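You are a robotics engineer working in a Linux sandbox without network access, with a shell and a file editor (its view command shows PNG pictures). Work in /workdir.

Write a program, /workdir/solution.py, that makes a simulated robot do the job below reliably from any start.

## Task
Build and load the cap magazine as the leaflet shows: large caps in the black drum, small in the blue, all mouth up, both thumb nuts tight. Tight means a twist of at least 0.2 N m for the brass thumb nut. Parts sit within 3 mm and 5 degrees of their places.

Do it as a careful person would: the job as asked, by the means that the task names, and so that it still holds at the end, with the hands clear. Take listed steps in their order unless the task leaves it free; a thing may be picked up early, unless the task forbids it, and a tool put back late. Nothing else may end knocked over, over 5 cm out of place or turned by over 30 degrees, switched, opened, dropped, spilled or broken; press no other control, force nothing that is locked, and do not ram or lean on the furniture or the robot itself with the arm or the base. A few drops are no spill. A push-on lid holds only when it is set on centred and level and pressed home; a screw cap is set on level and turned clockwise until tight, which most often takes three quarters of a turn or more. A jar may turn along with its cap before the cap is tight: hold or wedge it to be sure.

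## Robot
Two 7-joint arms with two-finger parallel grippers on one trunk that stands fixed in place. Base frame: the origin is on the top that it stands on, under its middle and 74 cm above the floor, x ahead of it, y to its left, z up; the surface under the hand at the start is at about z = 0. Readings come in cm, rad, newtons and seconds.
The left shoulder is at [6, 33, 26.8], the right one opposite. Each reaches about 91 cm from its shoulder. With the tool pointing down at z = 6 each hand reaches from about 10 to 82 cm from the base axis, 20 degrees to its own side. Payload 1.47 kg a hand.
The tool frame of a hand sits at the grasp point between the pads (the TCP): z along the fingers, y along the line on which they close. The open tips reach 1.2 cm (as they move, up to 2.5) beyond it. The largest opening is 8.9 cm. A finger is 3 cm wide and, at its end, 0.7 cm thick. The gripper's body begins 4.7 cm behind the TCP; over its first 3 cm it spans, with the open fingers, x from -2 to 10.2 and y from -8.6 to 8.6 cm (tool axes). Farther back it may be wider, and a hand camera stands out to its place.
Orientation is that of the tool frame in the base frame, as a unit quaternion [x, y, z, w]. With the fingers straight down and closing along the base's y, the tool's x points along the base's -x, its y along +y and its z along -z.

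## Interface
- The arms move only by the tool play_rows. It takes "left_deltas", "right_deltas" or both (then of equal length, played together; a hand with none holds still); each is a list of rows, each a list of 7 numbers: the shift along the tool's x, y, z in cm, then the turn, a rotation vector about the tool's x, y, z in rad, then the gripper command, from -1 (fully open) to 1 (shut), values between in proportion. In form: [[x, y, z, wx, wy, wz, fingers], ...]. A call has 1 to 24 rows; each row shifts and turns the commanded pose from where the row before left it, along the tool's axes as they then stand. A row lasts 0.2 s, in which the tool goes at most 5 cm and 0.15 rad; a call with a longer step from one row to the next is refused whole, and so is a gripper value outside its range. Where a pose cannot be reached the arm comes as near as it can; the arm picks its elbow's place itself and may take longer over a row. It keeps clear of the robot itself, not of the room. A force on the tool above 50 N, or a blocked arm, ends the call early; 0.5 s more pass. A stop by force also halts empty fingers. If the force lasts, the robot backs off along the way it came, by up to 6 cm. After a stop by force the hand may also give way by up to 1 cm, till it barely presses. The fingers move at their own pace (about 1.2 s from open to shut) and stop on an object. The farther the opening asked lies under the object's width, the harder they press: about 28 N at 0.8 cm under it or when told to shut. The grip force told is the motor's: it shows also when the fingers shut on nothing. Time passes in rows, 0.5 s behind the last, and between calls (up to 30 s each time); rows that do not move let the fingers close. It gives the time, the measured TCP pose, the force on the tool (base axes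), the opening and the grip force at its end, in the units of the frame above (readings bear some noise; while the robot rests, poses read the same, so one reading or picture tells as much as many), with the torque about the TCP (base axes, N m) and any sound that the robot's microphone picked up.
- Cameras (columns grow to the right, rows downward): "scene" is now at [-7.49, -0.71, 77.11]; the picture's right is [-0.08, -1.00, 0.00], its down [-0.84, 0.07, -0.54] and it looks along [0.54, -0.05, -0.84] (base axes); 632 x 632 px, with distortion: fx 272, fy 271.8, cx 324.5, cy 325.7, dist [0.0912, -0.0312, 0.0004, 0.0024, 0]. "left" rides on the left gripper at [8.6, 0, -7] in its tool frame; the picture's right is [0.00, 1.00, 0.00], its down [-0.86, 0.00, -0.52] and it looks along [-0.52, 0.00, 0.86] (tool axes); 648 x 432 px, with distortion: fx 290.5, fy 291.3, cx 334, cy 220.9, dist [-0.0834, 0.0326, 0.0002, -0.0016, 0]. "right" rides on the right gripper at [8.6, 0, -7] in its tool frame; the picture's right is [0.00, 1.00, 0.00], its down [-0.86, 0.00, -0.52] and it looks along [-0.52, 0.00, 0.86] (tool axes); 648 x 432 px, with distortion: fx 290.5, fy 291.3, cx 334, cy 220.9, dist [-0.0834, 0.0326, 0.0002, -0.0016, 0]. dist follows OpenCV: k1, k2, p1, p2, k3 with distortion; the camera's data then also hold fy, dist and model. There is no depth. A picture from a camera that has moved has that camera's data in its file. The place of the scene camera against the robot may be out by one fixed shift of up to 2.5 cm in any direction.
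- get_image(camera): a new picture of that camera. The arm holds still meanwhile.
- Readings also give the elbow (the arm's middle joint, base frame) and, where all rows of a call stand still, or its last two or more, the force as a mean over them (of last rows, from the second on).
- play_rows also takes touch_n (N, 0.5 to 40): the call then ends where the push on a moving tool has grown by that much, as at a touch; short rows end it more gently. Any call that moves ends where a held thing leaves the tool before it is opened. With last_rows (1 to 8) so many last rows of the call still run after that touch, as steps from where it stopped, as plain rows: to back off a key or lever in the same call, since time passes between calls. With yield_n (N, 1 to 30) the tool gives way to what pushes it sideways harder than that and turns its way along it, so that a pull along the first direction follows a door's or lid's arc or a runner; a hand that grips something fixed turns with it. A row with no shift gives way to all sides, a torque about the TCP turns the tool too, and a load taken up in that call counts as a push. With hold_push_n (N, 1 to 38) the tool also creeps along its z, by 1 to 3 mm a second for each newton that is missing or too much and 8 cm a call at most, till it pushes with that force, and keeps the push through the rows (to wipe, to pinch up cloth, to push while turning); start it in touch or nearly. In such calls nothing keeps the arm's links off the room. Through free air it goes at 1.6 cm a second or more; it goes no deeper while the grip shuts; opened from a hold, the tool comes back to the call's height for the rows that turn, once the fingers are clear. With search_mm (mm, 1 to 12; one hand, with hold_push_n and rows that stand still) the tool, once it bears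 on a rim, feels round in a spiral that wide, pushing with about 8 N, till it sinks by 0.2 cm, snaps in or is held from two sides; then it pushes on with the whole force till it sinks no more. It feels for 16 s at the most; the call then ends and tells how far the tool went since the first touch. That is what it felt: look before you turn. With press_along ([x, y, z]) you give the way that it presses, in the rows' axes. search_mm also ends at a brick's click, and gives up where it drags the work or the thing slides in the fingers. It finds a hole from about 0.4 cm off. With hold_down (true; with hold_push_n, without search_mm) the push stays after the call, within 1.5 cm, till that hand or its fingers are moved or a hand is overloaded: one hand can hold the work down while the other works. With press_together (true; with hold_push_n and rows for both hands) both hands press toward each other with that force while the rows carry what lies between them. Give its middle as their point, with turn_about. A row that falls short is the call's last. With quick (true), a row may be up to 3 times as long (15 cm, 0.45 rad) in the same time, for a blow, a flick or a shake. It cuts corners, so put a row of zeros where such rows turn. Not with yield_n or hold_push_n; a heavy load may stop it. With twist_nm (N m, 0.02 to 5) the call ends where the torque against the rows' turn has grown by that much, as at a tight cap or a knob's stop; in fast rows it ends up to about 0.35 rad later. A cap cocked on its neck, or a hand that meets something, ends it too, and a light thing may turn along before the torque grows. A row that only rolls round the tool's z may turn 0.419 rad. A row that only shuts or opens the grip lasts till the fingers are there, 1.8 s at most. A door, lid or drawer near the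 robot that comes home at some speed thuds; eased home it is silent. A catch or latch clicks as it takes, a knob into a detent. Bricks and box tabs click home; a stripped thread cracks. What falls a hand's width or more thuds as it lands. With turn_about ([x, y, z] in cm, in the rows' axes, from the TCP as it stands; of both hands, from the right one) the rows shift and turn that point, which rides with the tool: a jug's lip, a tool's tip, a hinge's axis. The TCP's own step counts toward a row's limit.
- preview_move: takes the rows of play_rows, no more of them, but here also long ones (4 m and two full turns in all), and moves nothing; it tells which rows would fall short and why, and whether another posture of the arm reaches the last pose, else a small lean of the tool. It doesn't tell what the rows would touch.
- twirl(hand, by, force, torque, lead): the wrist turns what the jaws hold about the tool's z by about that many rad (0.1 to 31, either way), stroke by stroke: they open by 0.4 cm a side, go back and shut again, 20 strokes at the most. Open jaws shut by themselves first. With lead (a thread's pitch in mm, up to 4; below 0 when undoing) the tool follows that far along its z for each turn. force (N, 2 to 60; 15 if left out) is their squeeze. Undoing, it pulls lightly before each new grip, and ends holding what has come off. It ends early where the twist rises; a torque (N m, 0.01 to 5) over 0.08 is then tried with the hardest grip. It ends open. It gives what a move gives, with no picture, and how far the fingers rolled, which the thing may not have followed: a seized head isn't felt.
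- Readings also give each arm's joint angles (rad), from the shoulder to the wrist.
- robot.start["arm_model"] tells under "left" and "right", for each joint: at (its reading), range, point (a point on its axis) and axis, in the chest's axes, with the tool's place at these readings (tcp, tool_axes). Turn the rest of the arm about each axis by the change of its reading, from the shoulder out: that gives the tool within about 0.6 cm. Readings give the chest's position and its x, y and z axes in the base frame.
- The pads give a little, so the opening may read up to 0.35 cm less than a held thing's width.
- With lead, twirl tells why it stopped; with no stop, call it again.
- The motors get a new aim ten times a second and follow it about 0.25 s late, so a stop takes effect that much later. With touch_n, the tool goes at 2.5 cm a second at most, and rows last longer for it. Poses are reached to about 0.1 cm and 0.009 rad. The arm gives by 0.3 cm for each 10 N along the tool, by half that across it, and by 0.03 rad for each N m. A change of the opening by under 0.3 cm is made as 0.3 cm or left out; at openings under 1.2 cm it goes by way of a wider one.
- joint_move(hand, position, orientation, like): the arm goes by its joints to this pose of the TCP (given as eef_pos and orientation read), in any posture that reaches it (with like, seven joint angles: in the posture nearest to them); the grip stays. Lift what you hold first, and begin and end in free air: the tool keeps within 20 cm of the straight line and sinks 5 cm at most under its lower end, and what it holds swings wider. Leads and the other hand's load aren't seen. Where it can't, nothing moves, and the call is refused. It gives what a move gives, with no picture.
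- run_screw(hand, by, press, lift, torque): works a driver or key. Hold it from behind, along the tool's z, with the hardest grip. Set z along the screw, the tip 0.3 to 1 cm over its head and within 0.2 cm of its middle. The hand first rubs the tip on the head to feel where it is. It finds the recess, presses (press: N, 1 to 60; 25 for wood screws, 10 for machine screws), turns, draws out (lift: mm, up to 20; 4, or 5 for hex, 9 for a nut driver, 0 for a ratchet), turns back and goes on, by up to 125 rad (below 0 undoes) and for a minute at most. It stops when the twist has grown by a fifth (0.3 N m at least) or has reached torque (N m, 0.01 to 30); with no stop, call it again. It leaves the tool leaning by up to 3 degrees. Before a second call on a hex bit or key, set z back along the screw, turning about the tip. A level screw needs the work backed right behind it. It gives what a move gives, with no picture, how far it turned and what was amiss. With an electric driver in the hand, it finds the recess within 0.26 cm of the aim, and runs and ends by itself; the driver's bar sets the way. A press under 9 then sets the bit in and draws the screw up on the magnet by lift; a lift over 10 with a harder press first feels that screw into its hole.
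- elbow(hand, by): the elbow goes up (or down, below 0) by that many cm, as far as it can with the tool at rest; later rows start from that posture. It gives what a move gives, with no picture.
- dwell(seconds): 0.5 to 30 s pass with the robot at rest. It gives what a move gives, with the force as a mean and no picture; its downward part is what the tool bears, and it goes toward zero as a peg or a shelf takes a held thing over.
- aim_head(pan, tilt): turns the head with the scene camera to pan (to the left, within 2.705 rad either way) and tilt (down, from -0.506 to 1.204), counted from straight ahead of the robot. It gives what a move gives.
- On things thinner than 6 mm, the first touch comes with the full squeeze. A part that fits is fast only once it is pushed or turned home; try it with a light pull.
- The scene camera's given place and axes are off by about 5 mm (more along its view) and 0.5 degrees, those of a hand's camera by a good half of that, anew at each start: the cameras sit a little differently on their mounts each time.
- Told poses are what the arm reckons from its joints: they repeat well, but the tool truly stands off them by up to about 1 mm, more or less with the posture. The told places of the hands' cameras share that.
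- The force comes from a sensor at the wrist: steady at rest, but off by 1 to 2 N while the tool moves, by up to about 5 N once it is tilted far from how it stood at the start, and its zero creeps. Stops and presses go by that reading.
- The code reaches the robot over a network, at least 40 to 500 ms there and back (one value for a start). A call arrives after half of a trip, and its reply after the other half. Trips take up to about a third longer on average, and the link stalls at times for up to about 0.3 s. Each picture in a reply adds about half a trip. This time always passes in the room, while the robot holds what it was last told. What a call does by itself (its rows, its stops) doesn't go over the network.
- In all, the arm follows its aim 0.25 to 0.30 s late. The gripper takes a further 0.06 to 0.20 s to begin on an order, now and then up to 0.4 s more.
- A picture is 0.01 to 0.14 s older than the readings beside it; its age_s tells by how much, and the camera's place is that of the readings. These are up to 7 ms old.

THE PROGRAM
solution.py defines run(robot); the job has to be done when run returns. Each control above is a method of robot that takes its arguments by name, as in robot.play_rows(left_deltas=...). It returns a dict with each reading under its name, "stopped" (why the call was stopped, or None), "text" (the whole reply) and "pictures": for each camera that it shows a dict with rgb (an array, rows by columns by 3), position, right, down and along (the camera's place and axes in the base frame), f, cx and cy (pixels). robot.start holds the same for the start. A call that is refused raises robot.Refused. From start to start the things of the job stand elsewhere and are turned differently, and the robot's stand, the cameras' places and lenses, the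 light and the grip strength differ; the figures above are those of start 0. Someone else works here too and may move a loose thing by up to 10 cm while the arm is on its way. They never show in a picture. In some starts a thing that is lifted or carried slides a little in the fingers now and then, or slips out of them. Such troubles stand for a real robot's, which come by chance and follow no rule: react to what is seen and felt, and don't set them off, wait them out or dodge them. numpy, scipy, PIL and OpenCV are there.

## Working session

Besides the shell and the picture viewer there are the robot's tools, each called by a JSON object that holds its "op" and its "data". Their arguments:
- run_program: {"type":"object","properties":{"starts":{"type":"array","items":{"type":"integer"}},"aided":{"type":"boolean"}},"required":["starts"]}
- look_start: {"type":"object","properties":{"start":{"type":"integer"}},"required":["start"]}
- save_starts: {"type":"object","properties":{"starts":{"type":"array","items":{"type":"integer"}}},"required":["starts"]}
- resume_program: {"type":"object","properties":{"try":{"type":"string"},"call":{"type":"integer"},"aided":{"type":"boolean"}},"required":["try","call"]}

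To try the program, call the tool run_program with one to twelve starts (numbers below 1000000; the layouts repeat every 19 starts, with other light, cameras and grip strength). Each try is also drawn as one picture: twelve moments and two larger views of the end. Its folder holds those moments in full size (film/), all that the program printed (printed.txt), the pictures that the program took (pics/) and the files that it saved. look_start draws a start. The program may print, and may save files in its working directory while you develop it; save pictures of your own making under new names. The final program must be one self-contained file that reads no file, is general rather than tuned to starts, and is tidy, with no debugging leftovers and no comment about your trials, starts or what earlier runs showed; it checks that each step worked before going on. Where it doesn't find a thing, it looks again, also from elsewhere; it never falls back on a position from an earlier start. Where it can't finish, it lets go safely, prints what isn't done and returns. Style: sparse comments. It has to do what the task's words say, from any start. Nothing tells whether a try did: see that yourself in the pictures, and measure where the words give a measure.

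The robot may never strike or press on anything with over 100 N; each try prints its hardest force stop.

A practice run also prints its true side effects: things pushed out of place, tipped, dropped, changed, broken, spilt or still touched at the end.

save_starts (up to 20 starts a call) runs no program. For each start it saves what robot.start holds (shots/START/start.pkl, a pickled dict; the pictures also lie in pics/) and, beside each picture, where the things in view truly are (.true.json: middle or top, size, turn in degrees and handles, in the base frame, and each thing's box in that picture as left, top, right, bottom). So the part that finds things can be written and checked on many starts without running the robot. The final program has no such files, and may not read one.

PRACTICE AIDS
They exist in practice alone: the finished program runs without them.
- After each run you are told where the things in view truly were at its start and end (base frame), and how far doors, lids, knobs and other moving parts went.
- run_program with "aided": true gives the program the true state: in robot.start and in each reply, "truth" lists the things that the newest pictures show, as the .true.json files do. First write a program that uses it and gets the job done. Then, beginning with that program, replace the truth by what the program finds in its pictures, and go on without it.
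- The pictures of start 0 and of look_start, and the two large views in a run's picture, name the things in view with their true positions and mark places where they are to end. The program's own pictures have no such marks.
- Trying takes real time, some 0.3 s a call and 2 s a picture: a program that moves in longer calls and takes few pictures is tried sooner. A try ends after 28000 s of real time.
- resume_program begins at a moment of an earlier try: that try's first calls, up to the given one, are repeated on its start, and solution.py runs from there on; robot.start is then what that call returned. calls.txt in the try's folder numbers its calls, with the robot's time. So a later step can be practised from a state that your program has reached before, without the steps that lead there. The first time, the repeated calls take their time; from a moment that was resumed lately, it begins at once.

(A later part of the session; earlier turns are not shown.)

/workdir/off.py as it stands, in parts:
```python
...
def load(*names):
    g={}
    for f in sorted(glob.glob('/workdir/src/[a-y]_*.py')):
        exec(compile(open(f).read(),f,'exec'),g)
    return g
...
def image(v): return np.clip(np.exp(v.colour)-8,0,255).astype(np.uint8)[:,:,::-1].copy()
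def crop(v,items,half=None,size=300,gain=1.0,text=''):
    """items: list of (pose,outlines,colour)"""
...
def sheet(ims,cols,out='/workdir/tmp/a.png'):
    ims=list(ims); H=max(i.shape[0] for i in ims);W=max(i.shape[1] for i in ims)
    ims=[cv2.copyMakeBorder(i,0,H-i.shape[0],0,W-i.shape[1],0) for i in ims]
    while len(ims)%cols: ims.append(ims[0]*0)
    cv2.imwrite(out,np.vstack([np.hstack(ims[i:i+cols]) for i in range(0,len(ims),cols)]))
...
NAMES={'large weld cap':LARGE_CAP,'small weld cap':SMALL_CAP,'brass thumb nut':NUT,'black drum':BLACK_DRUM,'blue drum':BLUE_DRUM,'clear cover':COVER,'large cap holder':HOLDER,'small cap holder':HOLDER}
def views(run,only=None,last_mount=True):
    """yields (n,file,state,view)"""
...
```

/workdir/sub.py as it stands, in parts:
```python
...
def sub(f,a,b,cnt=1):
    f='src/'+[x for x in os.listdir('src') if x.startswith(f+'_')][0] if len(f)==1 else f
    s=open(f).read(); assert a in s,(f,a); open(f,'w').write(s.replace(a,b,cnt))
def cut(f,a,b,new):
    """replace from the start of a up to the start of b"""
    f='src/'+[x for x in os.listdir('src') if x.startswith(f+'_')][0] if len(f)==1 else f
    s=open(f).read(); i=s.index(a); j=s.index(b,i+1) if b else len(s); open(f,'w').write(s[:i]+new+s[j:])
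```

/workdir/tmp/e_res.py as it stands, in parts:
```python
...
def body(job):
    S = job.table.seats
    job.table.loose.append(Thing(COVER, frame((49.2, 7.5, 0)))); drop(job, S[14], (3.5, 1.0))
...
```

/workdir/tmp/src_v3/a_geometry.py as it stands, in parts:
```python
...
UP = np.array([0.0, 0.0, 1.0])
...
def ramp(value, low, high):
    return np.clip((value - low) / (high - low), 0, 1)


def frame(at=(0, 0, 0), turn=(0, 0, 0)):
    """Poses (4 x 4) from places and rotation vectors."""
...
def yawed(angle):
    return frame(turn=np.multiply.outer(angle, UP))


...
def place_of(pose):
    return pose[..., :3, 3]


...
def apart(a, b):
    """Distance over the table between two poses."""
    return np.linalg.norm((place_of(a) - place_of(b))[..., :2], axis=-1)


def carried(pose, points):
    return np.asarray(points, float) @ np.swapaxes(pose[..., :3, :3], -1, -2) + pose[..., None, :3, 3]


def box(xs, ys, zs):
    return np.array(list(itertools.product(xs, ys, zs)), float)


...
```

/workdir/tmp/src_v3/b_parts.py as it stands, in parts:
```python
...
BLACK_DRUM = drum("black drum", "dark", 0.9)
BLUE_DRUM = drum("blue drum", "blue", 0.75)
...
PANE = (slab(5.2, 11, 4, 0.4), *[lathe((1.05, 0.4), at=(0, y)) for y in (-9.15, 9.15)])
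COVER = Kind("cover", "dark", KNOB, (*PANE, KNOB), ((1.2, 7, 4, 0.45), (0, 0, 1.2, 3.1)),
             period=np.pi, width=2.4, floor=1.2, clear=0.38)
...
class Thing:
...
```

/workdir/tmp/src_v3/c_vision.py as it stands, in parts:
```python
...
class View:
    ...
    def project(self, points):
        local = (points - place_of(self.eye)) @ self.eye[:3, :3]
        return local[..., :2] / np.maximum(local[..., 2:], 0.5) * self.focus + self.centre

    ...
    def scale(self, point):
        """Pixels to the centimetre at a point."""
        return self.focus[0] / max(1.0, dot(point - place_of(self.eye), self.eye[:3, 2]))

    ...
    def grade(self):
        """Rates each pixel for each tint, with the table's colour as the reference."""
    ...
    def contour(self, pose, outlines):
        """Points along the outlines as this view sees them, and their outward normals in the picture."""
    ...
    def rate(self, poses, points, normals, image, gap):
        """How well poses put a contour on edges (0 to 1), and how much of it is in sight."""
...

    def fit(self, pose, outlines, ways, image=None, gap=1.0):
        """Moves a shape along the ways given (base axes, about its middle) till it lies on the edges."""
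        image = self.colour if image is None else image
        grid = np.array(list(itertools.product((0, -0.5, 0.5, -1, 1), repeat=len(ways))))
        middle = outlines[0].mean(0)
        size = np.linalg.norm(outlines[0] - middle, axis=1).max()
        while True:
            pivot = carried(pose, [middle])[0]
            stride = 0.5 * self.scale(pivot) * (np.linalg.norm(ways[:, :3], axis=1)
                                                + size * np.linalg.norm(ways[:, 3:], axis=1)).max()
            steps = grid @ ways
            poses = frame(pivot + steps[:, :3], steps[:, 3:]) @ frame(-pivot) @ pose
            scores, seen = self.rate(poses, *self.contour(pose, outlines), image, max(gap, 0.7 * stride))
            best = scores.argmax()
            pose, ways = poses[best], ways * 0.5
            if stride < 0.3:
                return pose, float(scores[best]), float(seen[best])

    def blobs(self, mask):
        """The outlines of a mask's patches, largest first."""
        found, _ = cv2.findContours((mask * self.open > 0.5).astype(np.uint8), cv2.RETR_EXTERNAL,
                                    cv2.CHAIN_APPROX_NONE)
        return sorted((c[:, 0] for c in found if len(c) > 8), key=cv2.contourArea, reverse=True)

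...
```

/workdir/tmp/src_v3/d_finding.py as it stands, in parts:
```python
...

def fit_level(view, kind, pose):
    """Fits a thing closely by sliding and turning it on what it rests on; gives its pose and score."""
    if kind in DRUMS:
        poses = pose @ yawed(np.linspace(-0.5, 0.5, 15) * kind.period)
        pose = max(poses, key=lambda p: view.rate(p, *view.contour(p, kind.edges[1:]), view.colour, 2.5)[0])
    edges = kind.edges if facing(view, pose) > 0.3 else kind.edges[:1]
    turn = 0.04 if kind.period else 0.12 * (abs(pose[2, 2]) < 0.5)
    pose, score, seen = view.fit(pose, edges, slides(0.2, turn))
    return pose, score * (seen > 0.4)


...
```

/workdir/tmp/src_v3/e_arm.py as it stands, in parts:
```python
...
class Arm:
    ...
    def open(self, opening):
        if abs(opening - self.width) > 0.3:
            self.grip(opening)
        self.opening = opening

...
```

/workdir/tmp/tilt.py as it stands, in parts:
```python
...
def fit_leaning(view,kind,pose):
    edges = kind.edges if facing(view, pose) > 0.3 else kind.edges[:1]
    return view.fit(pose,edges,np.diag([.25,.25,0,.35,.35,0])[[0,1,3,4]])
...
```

```bash
cd /workdir; cat sub.py; cat > tmp/ed1.py <<'E'
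import sys; sys.path.insert(0,'/workdir')
from sub import *
# multi-view fit
cut('c','    def fit(self, pose, outlines, ways','    def blobs(','''    def fit(self, pose, outlines, ways, image=None, gap=1.0):
        return fit_all({self: self.colour if image is None else image}, pose, outlines, ways, gap)

''')
s=open('/workdir/src/c_vision.py').read()
s+='''

def rate_all(images, pose, poses, outlines, gap):
    """The mean score and share in sight of poses near a given one, over several views with an image each."""
    return np.mean([view.rate(poses, *view.contour(pose, outlines), image, gap) for view, image in images.items()], 0)


def fit_all(images, pose, outlines, ways, gap=1.0):
    """Moves a shape along the ways given (base axes, about its middle) till it lies on the edges."""
    grid = np.array(list(itertools.product((0, -0.5, 0.5, -1, 1), repeat=len(ways))))
    middle = outlines[0].mean(0)
    size = np.linalg.norm(outlines[0] - middle, axis=1).max()
    while True:
        pivot = carried(pose, [middle])[0]
        reach = (np.linalg.norm(ways[:, :3], axis=1) + size * np.linalg.norm(ways[:, 3:], axis=1)).max()
        stride = 0.5 * reach * max(view.scale(pivot) for view in images)
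        steps = grid @ ways
        poses = frame(pivot + steps[:, :3], steps[:, 3:]) @ frame(-pivot) @ pose
        scores, seen = rate_all(images, pose, poses, outlines, max(gap, 0.7 * stride))
        best = scores.argmax()
        pose, ways = poses[best], ways * 0.5
        if stride < 0.3:
            return pose, float(scores[best]), float(seen[best])
'''
open('/workdir/src/c_vision.py','w').write(s)
sub('d','''def fit_level(view, kind, pose):''','''def fit_leaning(views, shades, kind, pose):
    """Fits a drum or the cover with any lean and turn, from a pose that has its body about right."""
    colours = {view: view.colour for view in views}
    shifts, turns = np.split(np.eye(6), 2)
    pose = fit_all(shades, pose, [kind.body], shifts * 0.25 * kind.radius, 1.5)[0]
    pivot, leans = carried(pose, [kind.body.mean(0)])[0], np.linspace(-1, 1, 9)
    leans = frame(pivot, box(leans, leans, (0,)) * (0.5 if kind is COVER else 0.9)) @ frame(-pivot)
    if kind is COVER:
        starts = pose @ yawed(np.arange(0, np.pi, 0.06))
        scores = np.array([rate_all(colours, start, leans @ start, PANE[:1], 4.0)[0] for start in starts])
        start, lean = np.unravel_index(scores.argmax(), scores.shape)
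        pose = leans[lean] @ starts[start]
    else:
        ways = np.vstack([0.5 * shifts, 0.1 * turns[:2]])
        fits = [(*fit_all(shades, lean @ pose, [kind.body], 0.5 * shifts, 3.0),) for lean in leans[::2]]
        pose = fit_all(shades, max(fits, key=lambda fit: fit[1])[0], [kind.body], ways, 1.5)[0]
        poses = pose @ yawed(np.linspace(0, kind.period, 15))
        pose = max(poses, key=lambda p: rate_all(colours, p, p, kind.edges[1:], 2.5)[0])
    for ways in (0.08 * turns, 0.3 * shifts, 0.04 * turns, 0.15 * shifts):
        pose, score, seen = fit_all(colours, pose, kind.edges, ways)
    return pose, score * (seen > 0.5)


def find_leaning(views, kind, near):
    """A drum or the cover that has fallen near a place, onto whatever it may be, from several views; or None."""
    shades = {view: -view.light if kind is COVER else view.tints[kind.tint] for view in views}
    step = 0.6 if kind is COVER else 1.5
    poses = frame(near + box(np.arange(-15, 15, step), np.arange(-15, 15, step), np.arange(0, 6.5, 1.5)))
    gap = 0.7 * step * views[0].scale(near)
    scores, seen = rate_all(shades, frame(near), poses, [kind.body], gap)
    scores, fits = scores * (seen > 0.55), []
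    for _ in range(3 if kind is COVER else 1):
        start = poses[scores.argmax()]
        scores[apart(poses, start) < 2] = 0
        fits.append(fit_leaning(views, shades, kind, start))
    pose, score = max(fits, key=lambda fit: fit[1])
    return Thing(kind, pose, score)


def fit_level(view, kind, pose):''')
E
python tmp/ed1.py; cat > tmp/l1.py <<'E'
import sys; sys.path.insert(0,'/workdir')
from off import *
def test(run,ns,kind,near,ims):
    vs=list(views(run,only=ns))
    for n,f,s,v in vs: v.grade()
    t0=time.time(); th=find_leaning([v for *_,v in vs],kind,np.array(near,float)); dt=time.time()-t0
    tr=[t for t in vs[-1][2]['truth'] if NAMES.get(t['name']) is kind]
    print(run,ns,kind.name,th and (th.middle,'tilt %.0f'%np.degrees(np.arccos(th.pose[2,2])),'q %.2f'%th.quality),'TRUE',tr and (tr[0]['centre'],tr[0]['tilt']),'%.1fs'%dt)
    if th: ims+= [crop(v,[(th.pose,kind.edges,(0,255,0))],size=400,text=str(n)) for n,f,s,v in vs]
if __name__=='__main__':
    ims=[]
    S=pickle.load(open('/workdir/runs/019_start7/states.pkl','rb')); print(list(S))
    test('019',list(S)[-3:],COVER,(38.5,8,0),ims)
    S=pickle.load(open('/workdir/runs/018_start7/states.pkl','rb')); k=list(S); print(k)
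    test('018',k[:3],COVER,(45,8,0),ims)
    test('018',k[3:6],BLACK_DRUM,(35,8,0),ims)
    sheet(ims,3)
E
python tmp/l1.py
```

```text
import os; os.chdir('/workdir')
def sub(f,a,b,cnt=1):
    f='src/'+[x for x in os.listdir('src') if x.startswith(f+'_')][0] if len(f)==1 else f
    s=open(f).read(); assert a in s,(f,a); open(f,'w').write(s.replace(a,b,cnt))
def cut(f,a,b,new):
    """replace from the start of a up to the start of b"""
    f='src/'+[x for x in os.listdir('src') if x.startswith(f+'_')][0] if len(f)==1 else f
    s=open(f).read(); i=s.index(a); j=s.index(b,i+1) if b else len(s); open(f,'w').write(s[:i]+new+s[j:])
[2, 13, 15, 17]
019 [13, 15, 17] cover (array([34.77,  9.19,  1.06]), 'tilt 32', 'q 0.31') TRUE ([43.2, 8.8, 3.3], 21) 3.2s
[6, 8, 10, 12, 15, 17, 19, 21, 23, 25, 27, 29, 31, 33, 35, 39, 42, 45, 48, 50, 54, 61, 66, 68, 75, 80, 83, 85, 87, 89, 91, 93, 95, 97, 99, 101, 103, 105, 108, 110, 112, 114, 117, 121, 125, 129, 133, 138, 145, 152, 154]
018 [6, 8, 10] cover (array([49.14,  7.45,  1.53]), 'tilt 1', 'q 0.57') TRUE ([49.2, 7.5, 1.6], 0) 2.9s
018 [12, 15, 17] black drum (array([49.29,  3.59,  1.8 ]), 'tilt 56', 'q 0.22') TRUE ([48.6, 27.3, 1.3], 0) 2.8s
```

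View /workdir/tmp/a.png

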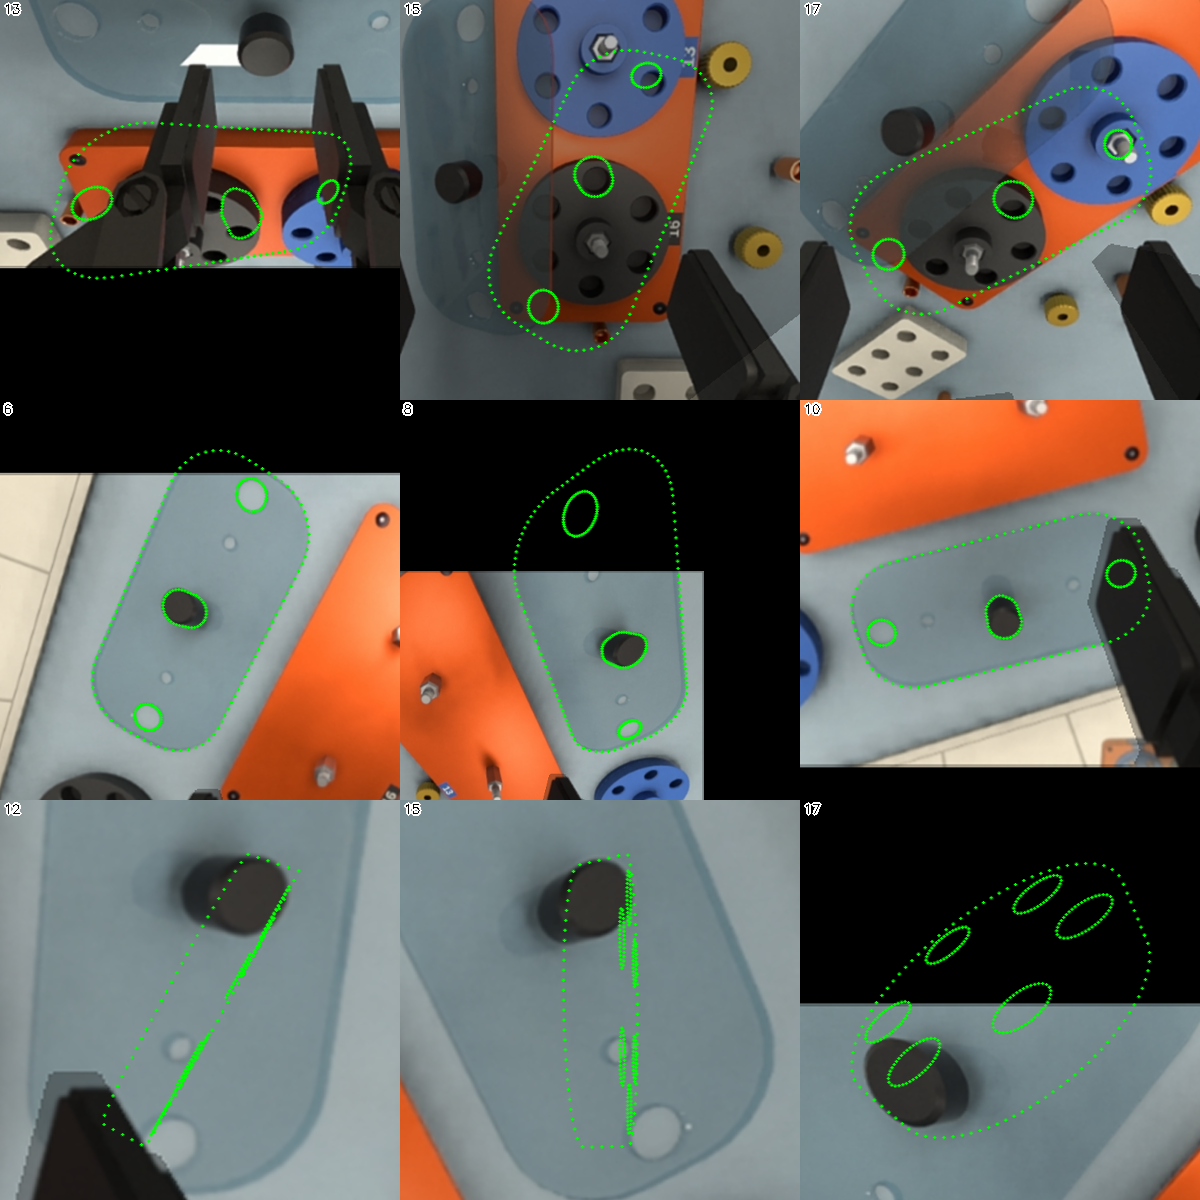

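```bash
cd /workdir; sed -i 's/    mounts={s\[.side.\]/    fs=fs[-len(S):]\n&/' off.py; grep -n "fs=" off.py; python - <<'E'
import sys; sys.path.insert(0,'/workdir'); sys.path.insert(0,'/workdir/tmp')
from l1 import *
ims=[]
test('019',[13,15,17],COVER,(38.5,8,0),ims)
test('018',[6,8,10],BLACK_DRUM,(45,22,0),ims)
test('018',[6,10,12],BLUE_DRUM,(45,-10,0),ims)
sheet(ims,3)
E
```

```text
37:    fs=[f for f in sorted(glob.glob(d+'/pics/*.png'),key=lambda f:int(f.split('/')[-1].split('_')[0])) if 'scene' not in f and '/000_' not in f]
38:    fs=fs[-len(S):]
019 [13, 15, 17] cover (array([32.16, 10.28,  1.61]), 'tilt 9', 'q 0.42') TRUE ([43.2, 8.8, 3.3], 21) 4.3s
018 [6, 8, 10] black drum (array([48.67, 27.36,  1.22]), 'tilt 0', 'q 0.53') TRUE ([48.6, 27.3, 1.3], 0) 5.0s
018 [6, 10, 12] blue drum (array([45.77, -5.69,  7.13]), 'tilt 44', 'q 0.00') TRUE ([48.5, -11.3, 1.3], 0) 4.2s
```

View /workdir/tmp/a.png

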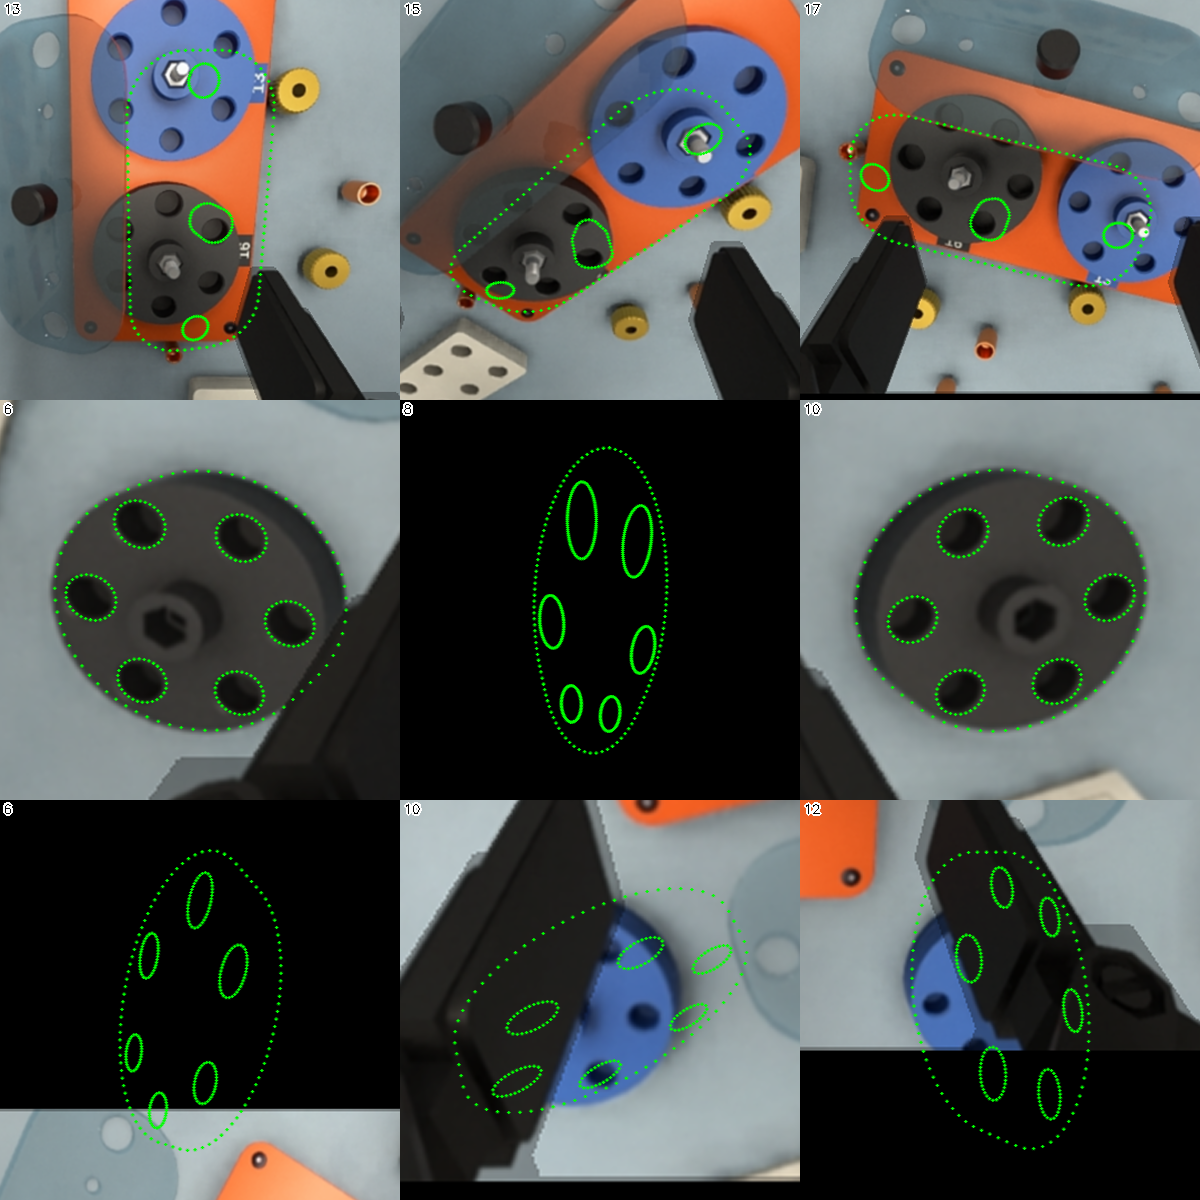

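```bash
cd /workdir; python - <<'E'
import sys; sys.path.insert(0,'/workdir')
from off import *
ims=[]
for run,ns in (('019',[13,17]),('020_start53',[287,346,348]),('020_start50',[298,313]),('009',[146,160,189])):
  for n,f,s,v in views(run,only=ns):
    v.grade(); c=place_of(s['bench'])+4*UP
    uv=v.project(c); h=int(14*v.scale(c)); 
    M=np.array([[300/2/h,0,150-uv[0]*150/h],[0,150/h,150-uv[1]*150/h]])
    a=cv2.warpAffine(image(v),M,(300,300)); b=cv2.warpAffine(cv2.applyColorMap((ramp(-v.light,0,2)*255).astype(np.uint8),cv2.COLORMAP_JET),M,(300,300))
    ims.append(np.vstack([a,b]))
sheet(ims,5)
E
```

```text
(no output)
```

View /workdir/tmp/a.png

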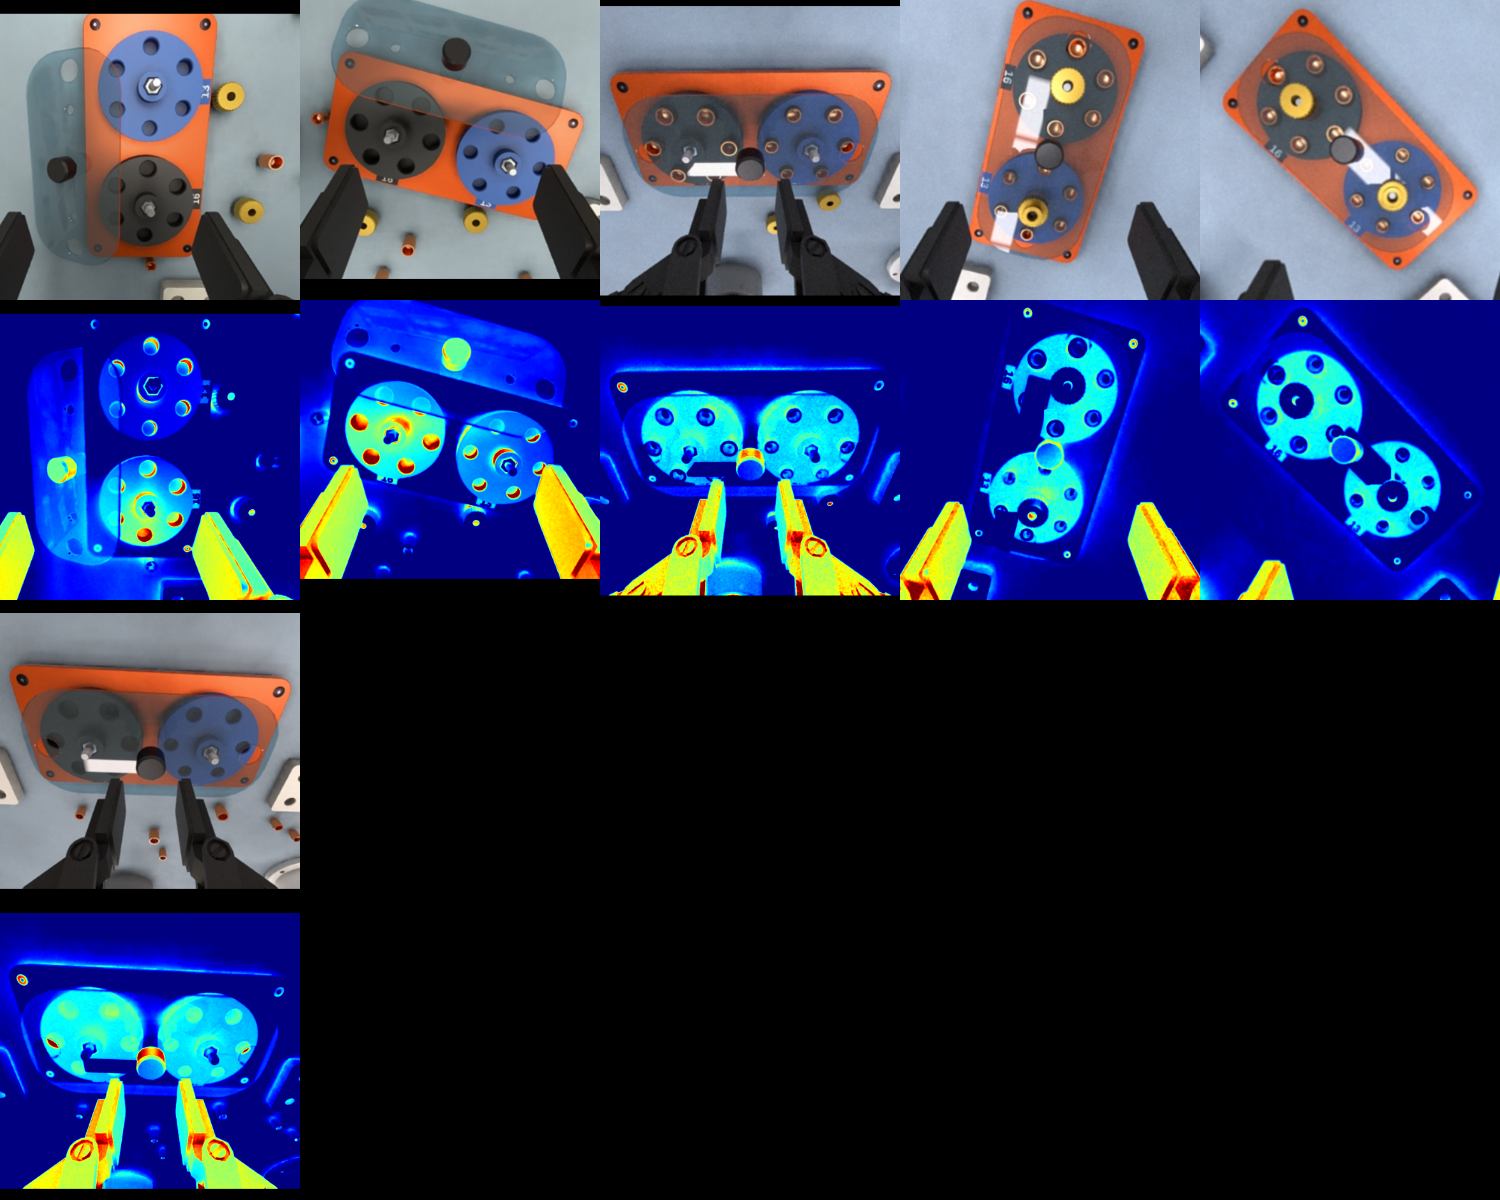

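```bash
cd /workdir; python - <<'E'
import sys; sys.path.insert(0,'/workdir')
from off import *
ims=[]
for run,ns in (('019',[13,17]),('020_start53',[287,346,348]),('020_start50',None),('009',None)):
  L=list(views(run,only=ns)) if ns else [x for x in views(run) if any(k=='cover' for k,_ in x[2]['mounted']) and not x[2].get('load') and np.linalg.norm(place_of(x[2]['pose'])-place_of(x[2]['bench']))<18][-3:]
  for n,f,s,v in L:
    v.grade(); c=place_of(s['bench'])+4*UP
    uv=v.project(c); h=int(14*v.scale(c)); 
    M=np.array([[240/2/h,0,120-uv[0]*120/h],[0,120/h,120-uv[1]*120/h]])
    J=lambda x:cv2.warpAffine(cv2.applyColorMap((x*255).astype(np.uint8),cv2.COLORMAP_JET),M,(240,240))
    ims.append(np.vstack([cv2.warpAffine(image(v),M,(240,240)),J(v.tints['dark']),J(ramp(v.warmth,-.2,.6))]))
sheet(ims,6)
E
```

```text
(no output)
```

View /workdir/tmp/a.png

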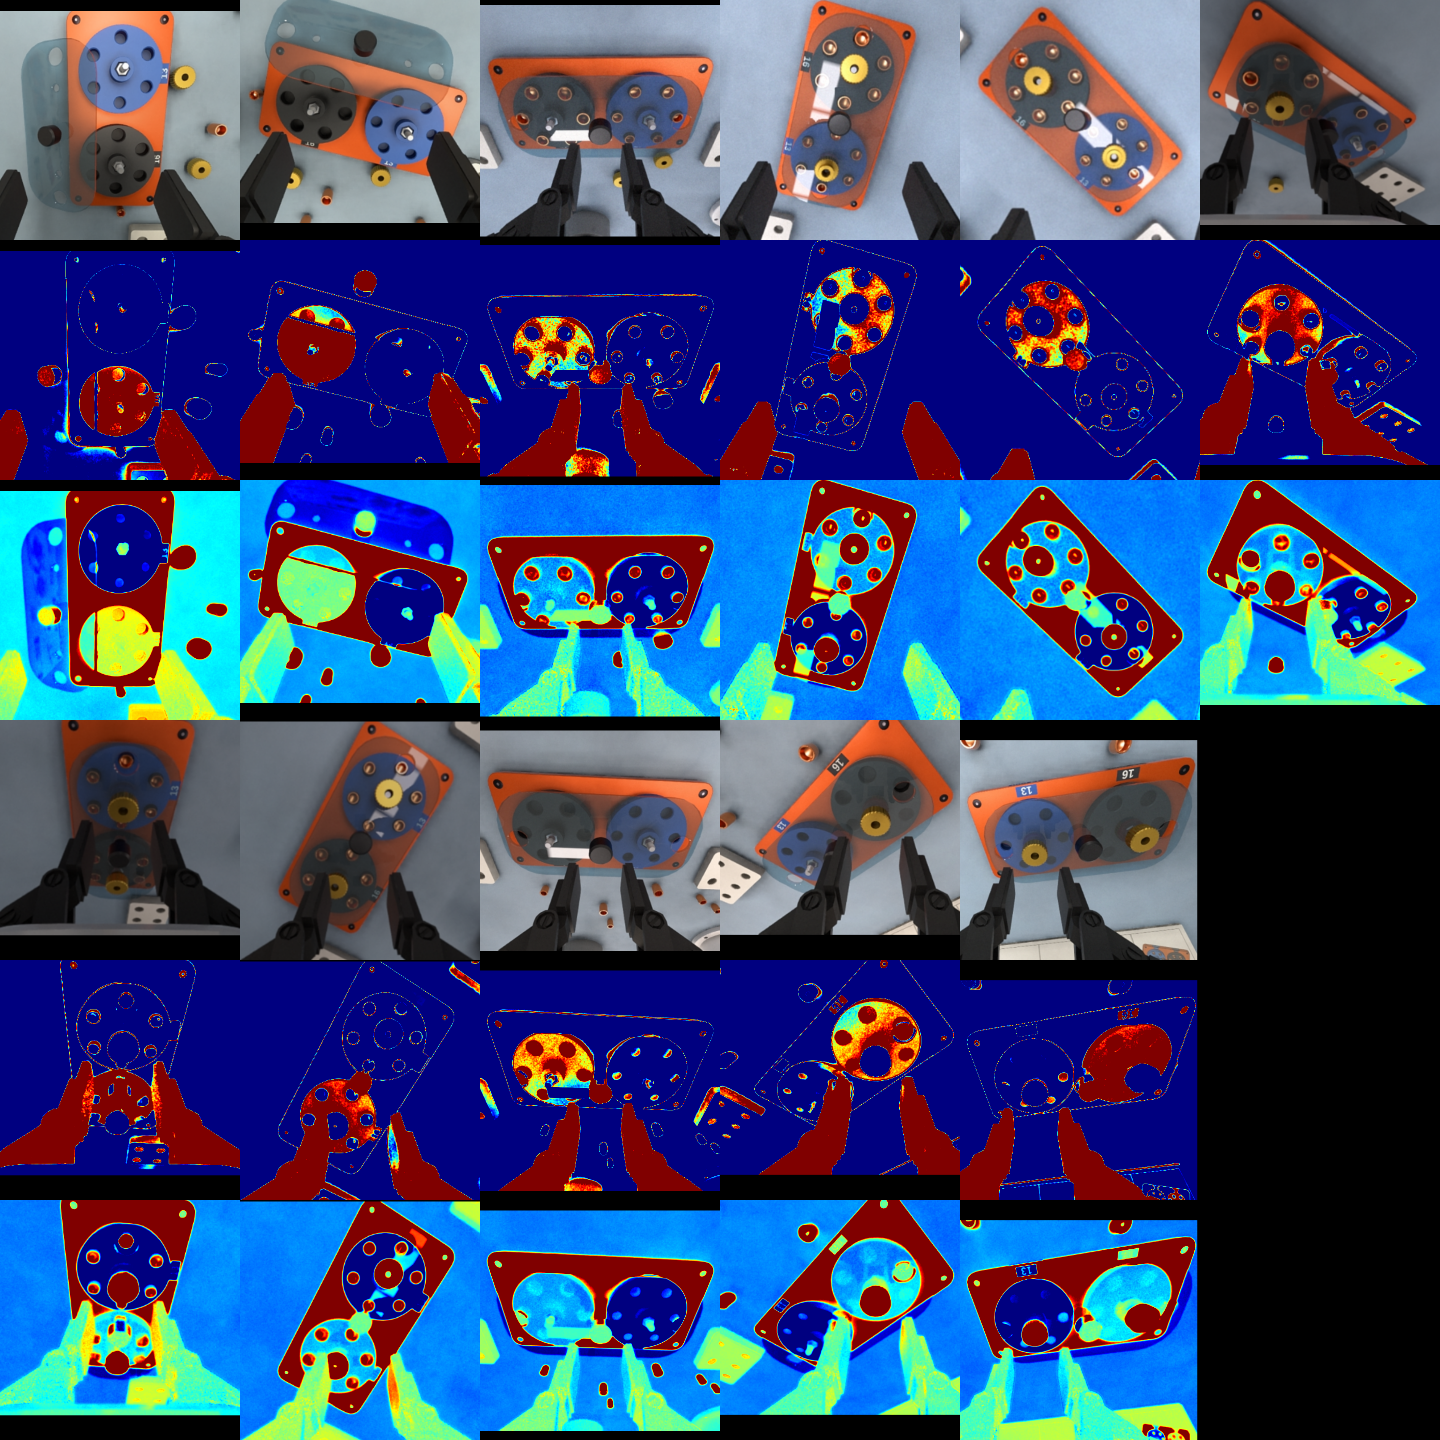

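```bash
cd /workdir; cat > tmp/ed2.py <<'E'
import sys; sys.path.insert(0,'/workdir')
from sub import *
cut('d','def fit_leaning(','def fit_level(','''def fit_leaning(shades, kind, pose):
    """Fits a drum or the cover with any lean and turn, from a pose that has its body about right."""
    colours = {view: view.colour for view in shades}
    shifts, turns = np.split(np.eye(6), 2)
    pose = fit_all(shades, pose, [kind.body], shifts * kind.radius ** 0.5 * 0.6, 1.5)[0]
    pivot, steps = carried(pose, [kind.body.mean(0)])[0], np.linspace(-0.6, 0.6, 9)
    leans = frame(pivot, box(steps, steps, (0,))) @ frame(-pivot)
    if kind is COVER:
        starts = pose @ yawed(np.arange(0, np.pi, 0.06))
        scores = np.array([rate_all(colours, start, leans @ start, PANE[:1], 4.0)[0] for start in starts])
        start, lean = np.unravel_index(scores.argmax(), scores.shape)
        pose = leans[lean] @ starts[start]
    else:
        for _ in range(2):
            pose = fit_all(shades, pose, [kind.body], np.vstack([0.6 * shifts, 0.4 * turns[:2]]), 1.5)[0]
        poses = pose @ yawed(np.linspace(0, kind.period, 15))
        pose = max(poses, key=lambda p: rate_all(colours, p, p, kind.edges[1:], 2.5)[0])
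    for ways in (0.08 * turns, 0.3 * shifts, 0.04 * turns, 0.15 * shifts):
        pose, score, seen = fit_all(colours, pose, kind.edges, ways)
    return pose, score * (seen > 0.5)


def find_leaning(views, kind, near):
    """A drum or the cover that has fallen near a place, onto whatever it may be, from several views; or None."""
    for view in views:
        view.grade()
    shades = {view: view.tints[kind.tint] for view in views}
    steps = np.arange(-15, 15, 0.6 if kind is COVER else 1.5)
    poses = frame(near + box(steps, steps, np.arange(0, 6.5, 1.5)))
    scores, seen = rate_all(shades, frame(near), poses, [kind.body], 0.7 * np.diff(steps)[0] * views[0].scale(near))
    scores, fits = scores * (seen > 0.55), []
    for _ in range(4 if kind is COVER else 1):
        start = poses[scores.argmax()]
        scores[apart(poses, start) < 2] = 0
        fits.append(fit_leaning(shades, kind, start))
    pose, score = max(fits, key=lambda fit: fit[1])
    print([round(f[1],2) for f in fits])
    return Thing(kind, pose, score)


''')
E
python tmp/ed2.py;  python - <<'E'
import sys; sys.path.insert(0,'/workdir'); sys.path.insert(0,'/workdir/tmp')
from l1 import *
ims=[]
test('019',[13,15,17],COVER,(38.5,8,0),ims)
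test('018',[6,8,10],BLACK_DRUM,(45,22,0),[])
test('020_start53',[344,346,348],COVER,(30,-8,0),ims)
test('020_start53',[346,348,350],COVER,(30,-8,0),[])
test('019',[13,15,17],BLUE_DRUM,(38.5,8,0),ims)
test('019',[13,15,17],BLACK_DRUM,(38.5,8,0),[])
sheet(ims,3)
E
```

```text
[0.63, 0.4, 0.28, 0.38]
019 [13, 15, 17] cover (array([43.13,  8.79,  3.39]), 'tilt 21', 'q 0.63') TRUE ([43.2, 8.8, 3.3], 21) 5.4s
[0.49]
018 [6, 8, 10] black drum (array([49.06, 27.91,  0.49]), 'tilt 3', 'q 0.49') TRUE ([48.6, 27.3, 1.3], 0) 4.7s
[0.64, 0.42, 0.4, 0.43]
020_start53 [344, 346, 348] cover (array([29.97, -2.98,  5.55]), 'tilt 2', 'q 0.64') TRUE ([30.0, -3.0, 5.6], 0) 5.6s
[0.63, 0.41, 0.46, 0.38]
020_start53 [346, 348, 350] cover (array([30.04, -3.07,  5.7 ]), 'tilt 1', 'q 0.63') TRUE ([30.0, -3.0, 5.6], 0) 7.0s
[0.77]
019 [13, 15, 17] blue drum (array([35.04,  1.35,  2.74]), 'tilt 1', 'q 0.77') TRUE ([35.0, 1.4, 2.7], 0) 4.1s
[0.72]
019 [13, 15, 17] black drum (array([35.03, 12.51,  2.76]), 'tilt 1', 'q 0.72') TRUE ([35.0, 12.6, 2.7], 0) 5.0s
```

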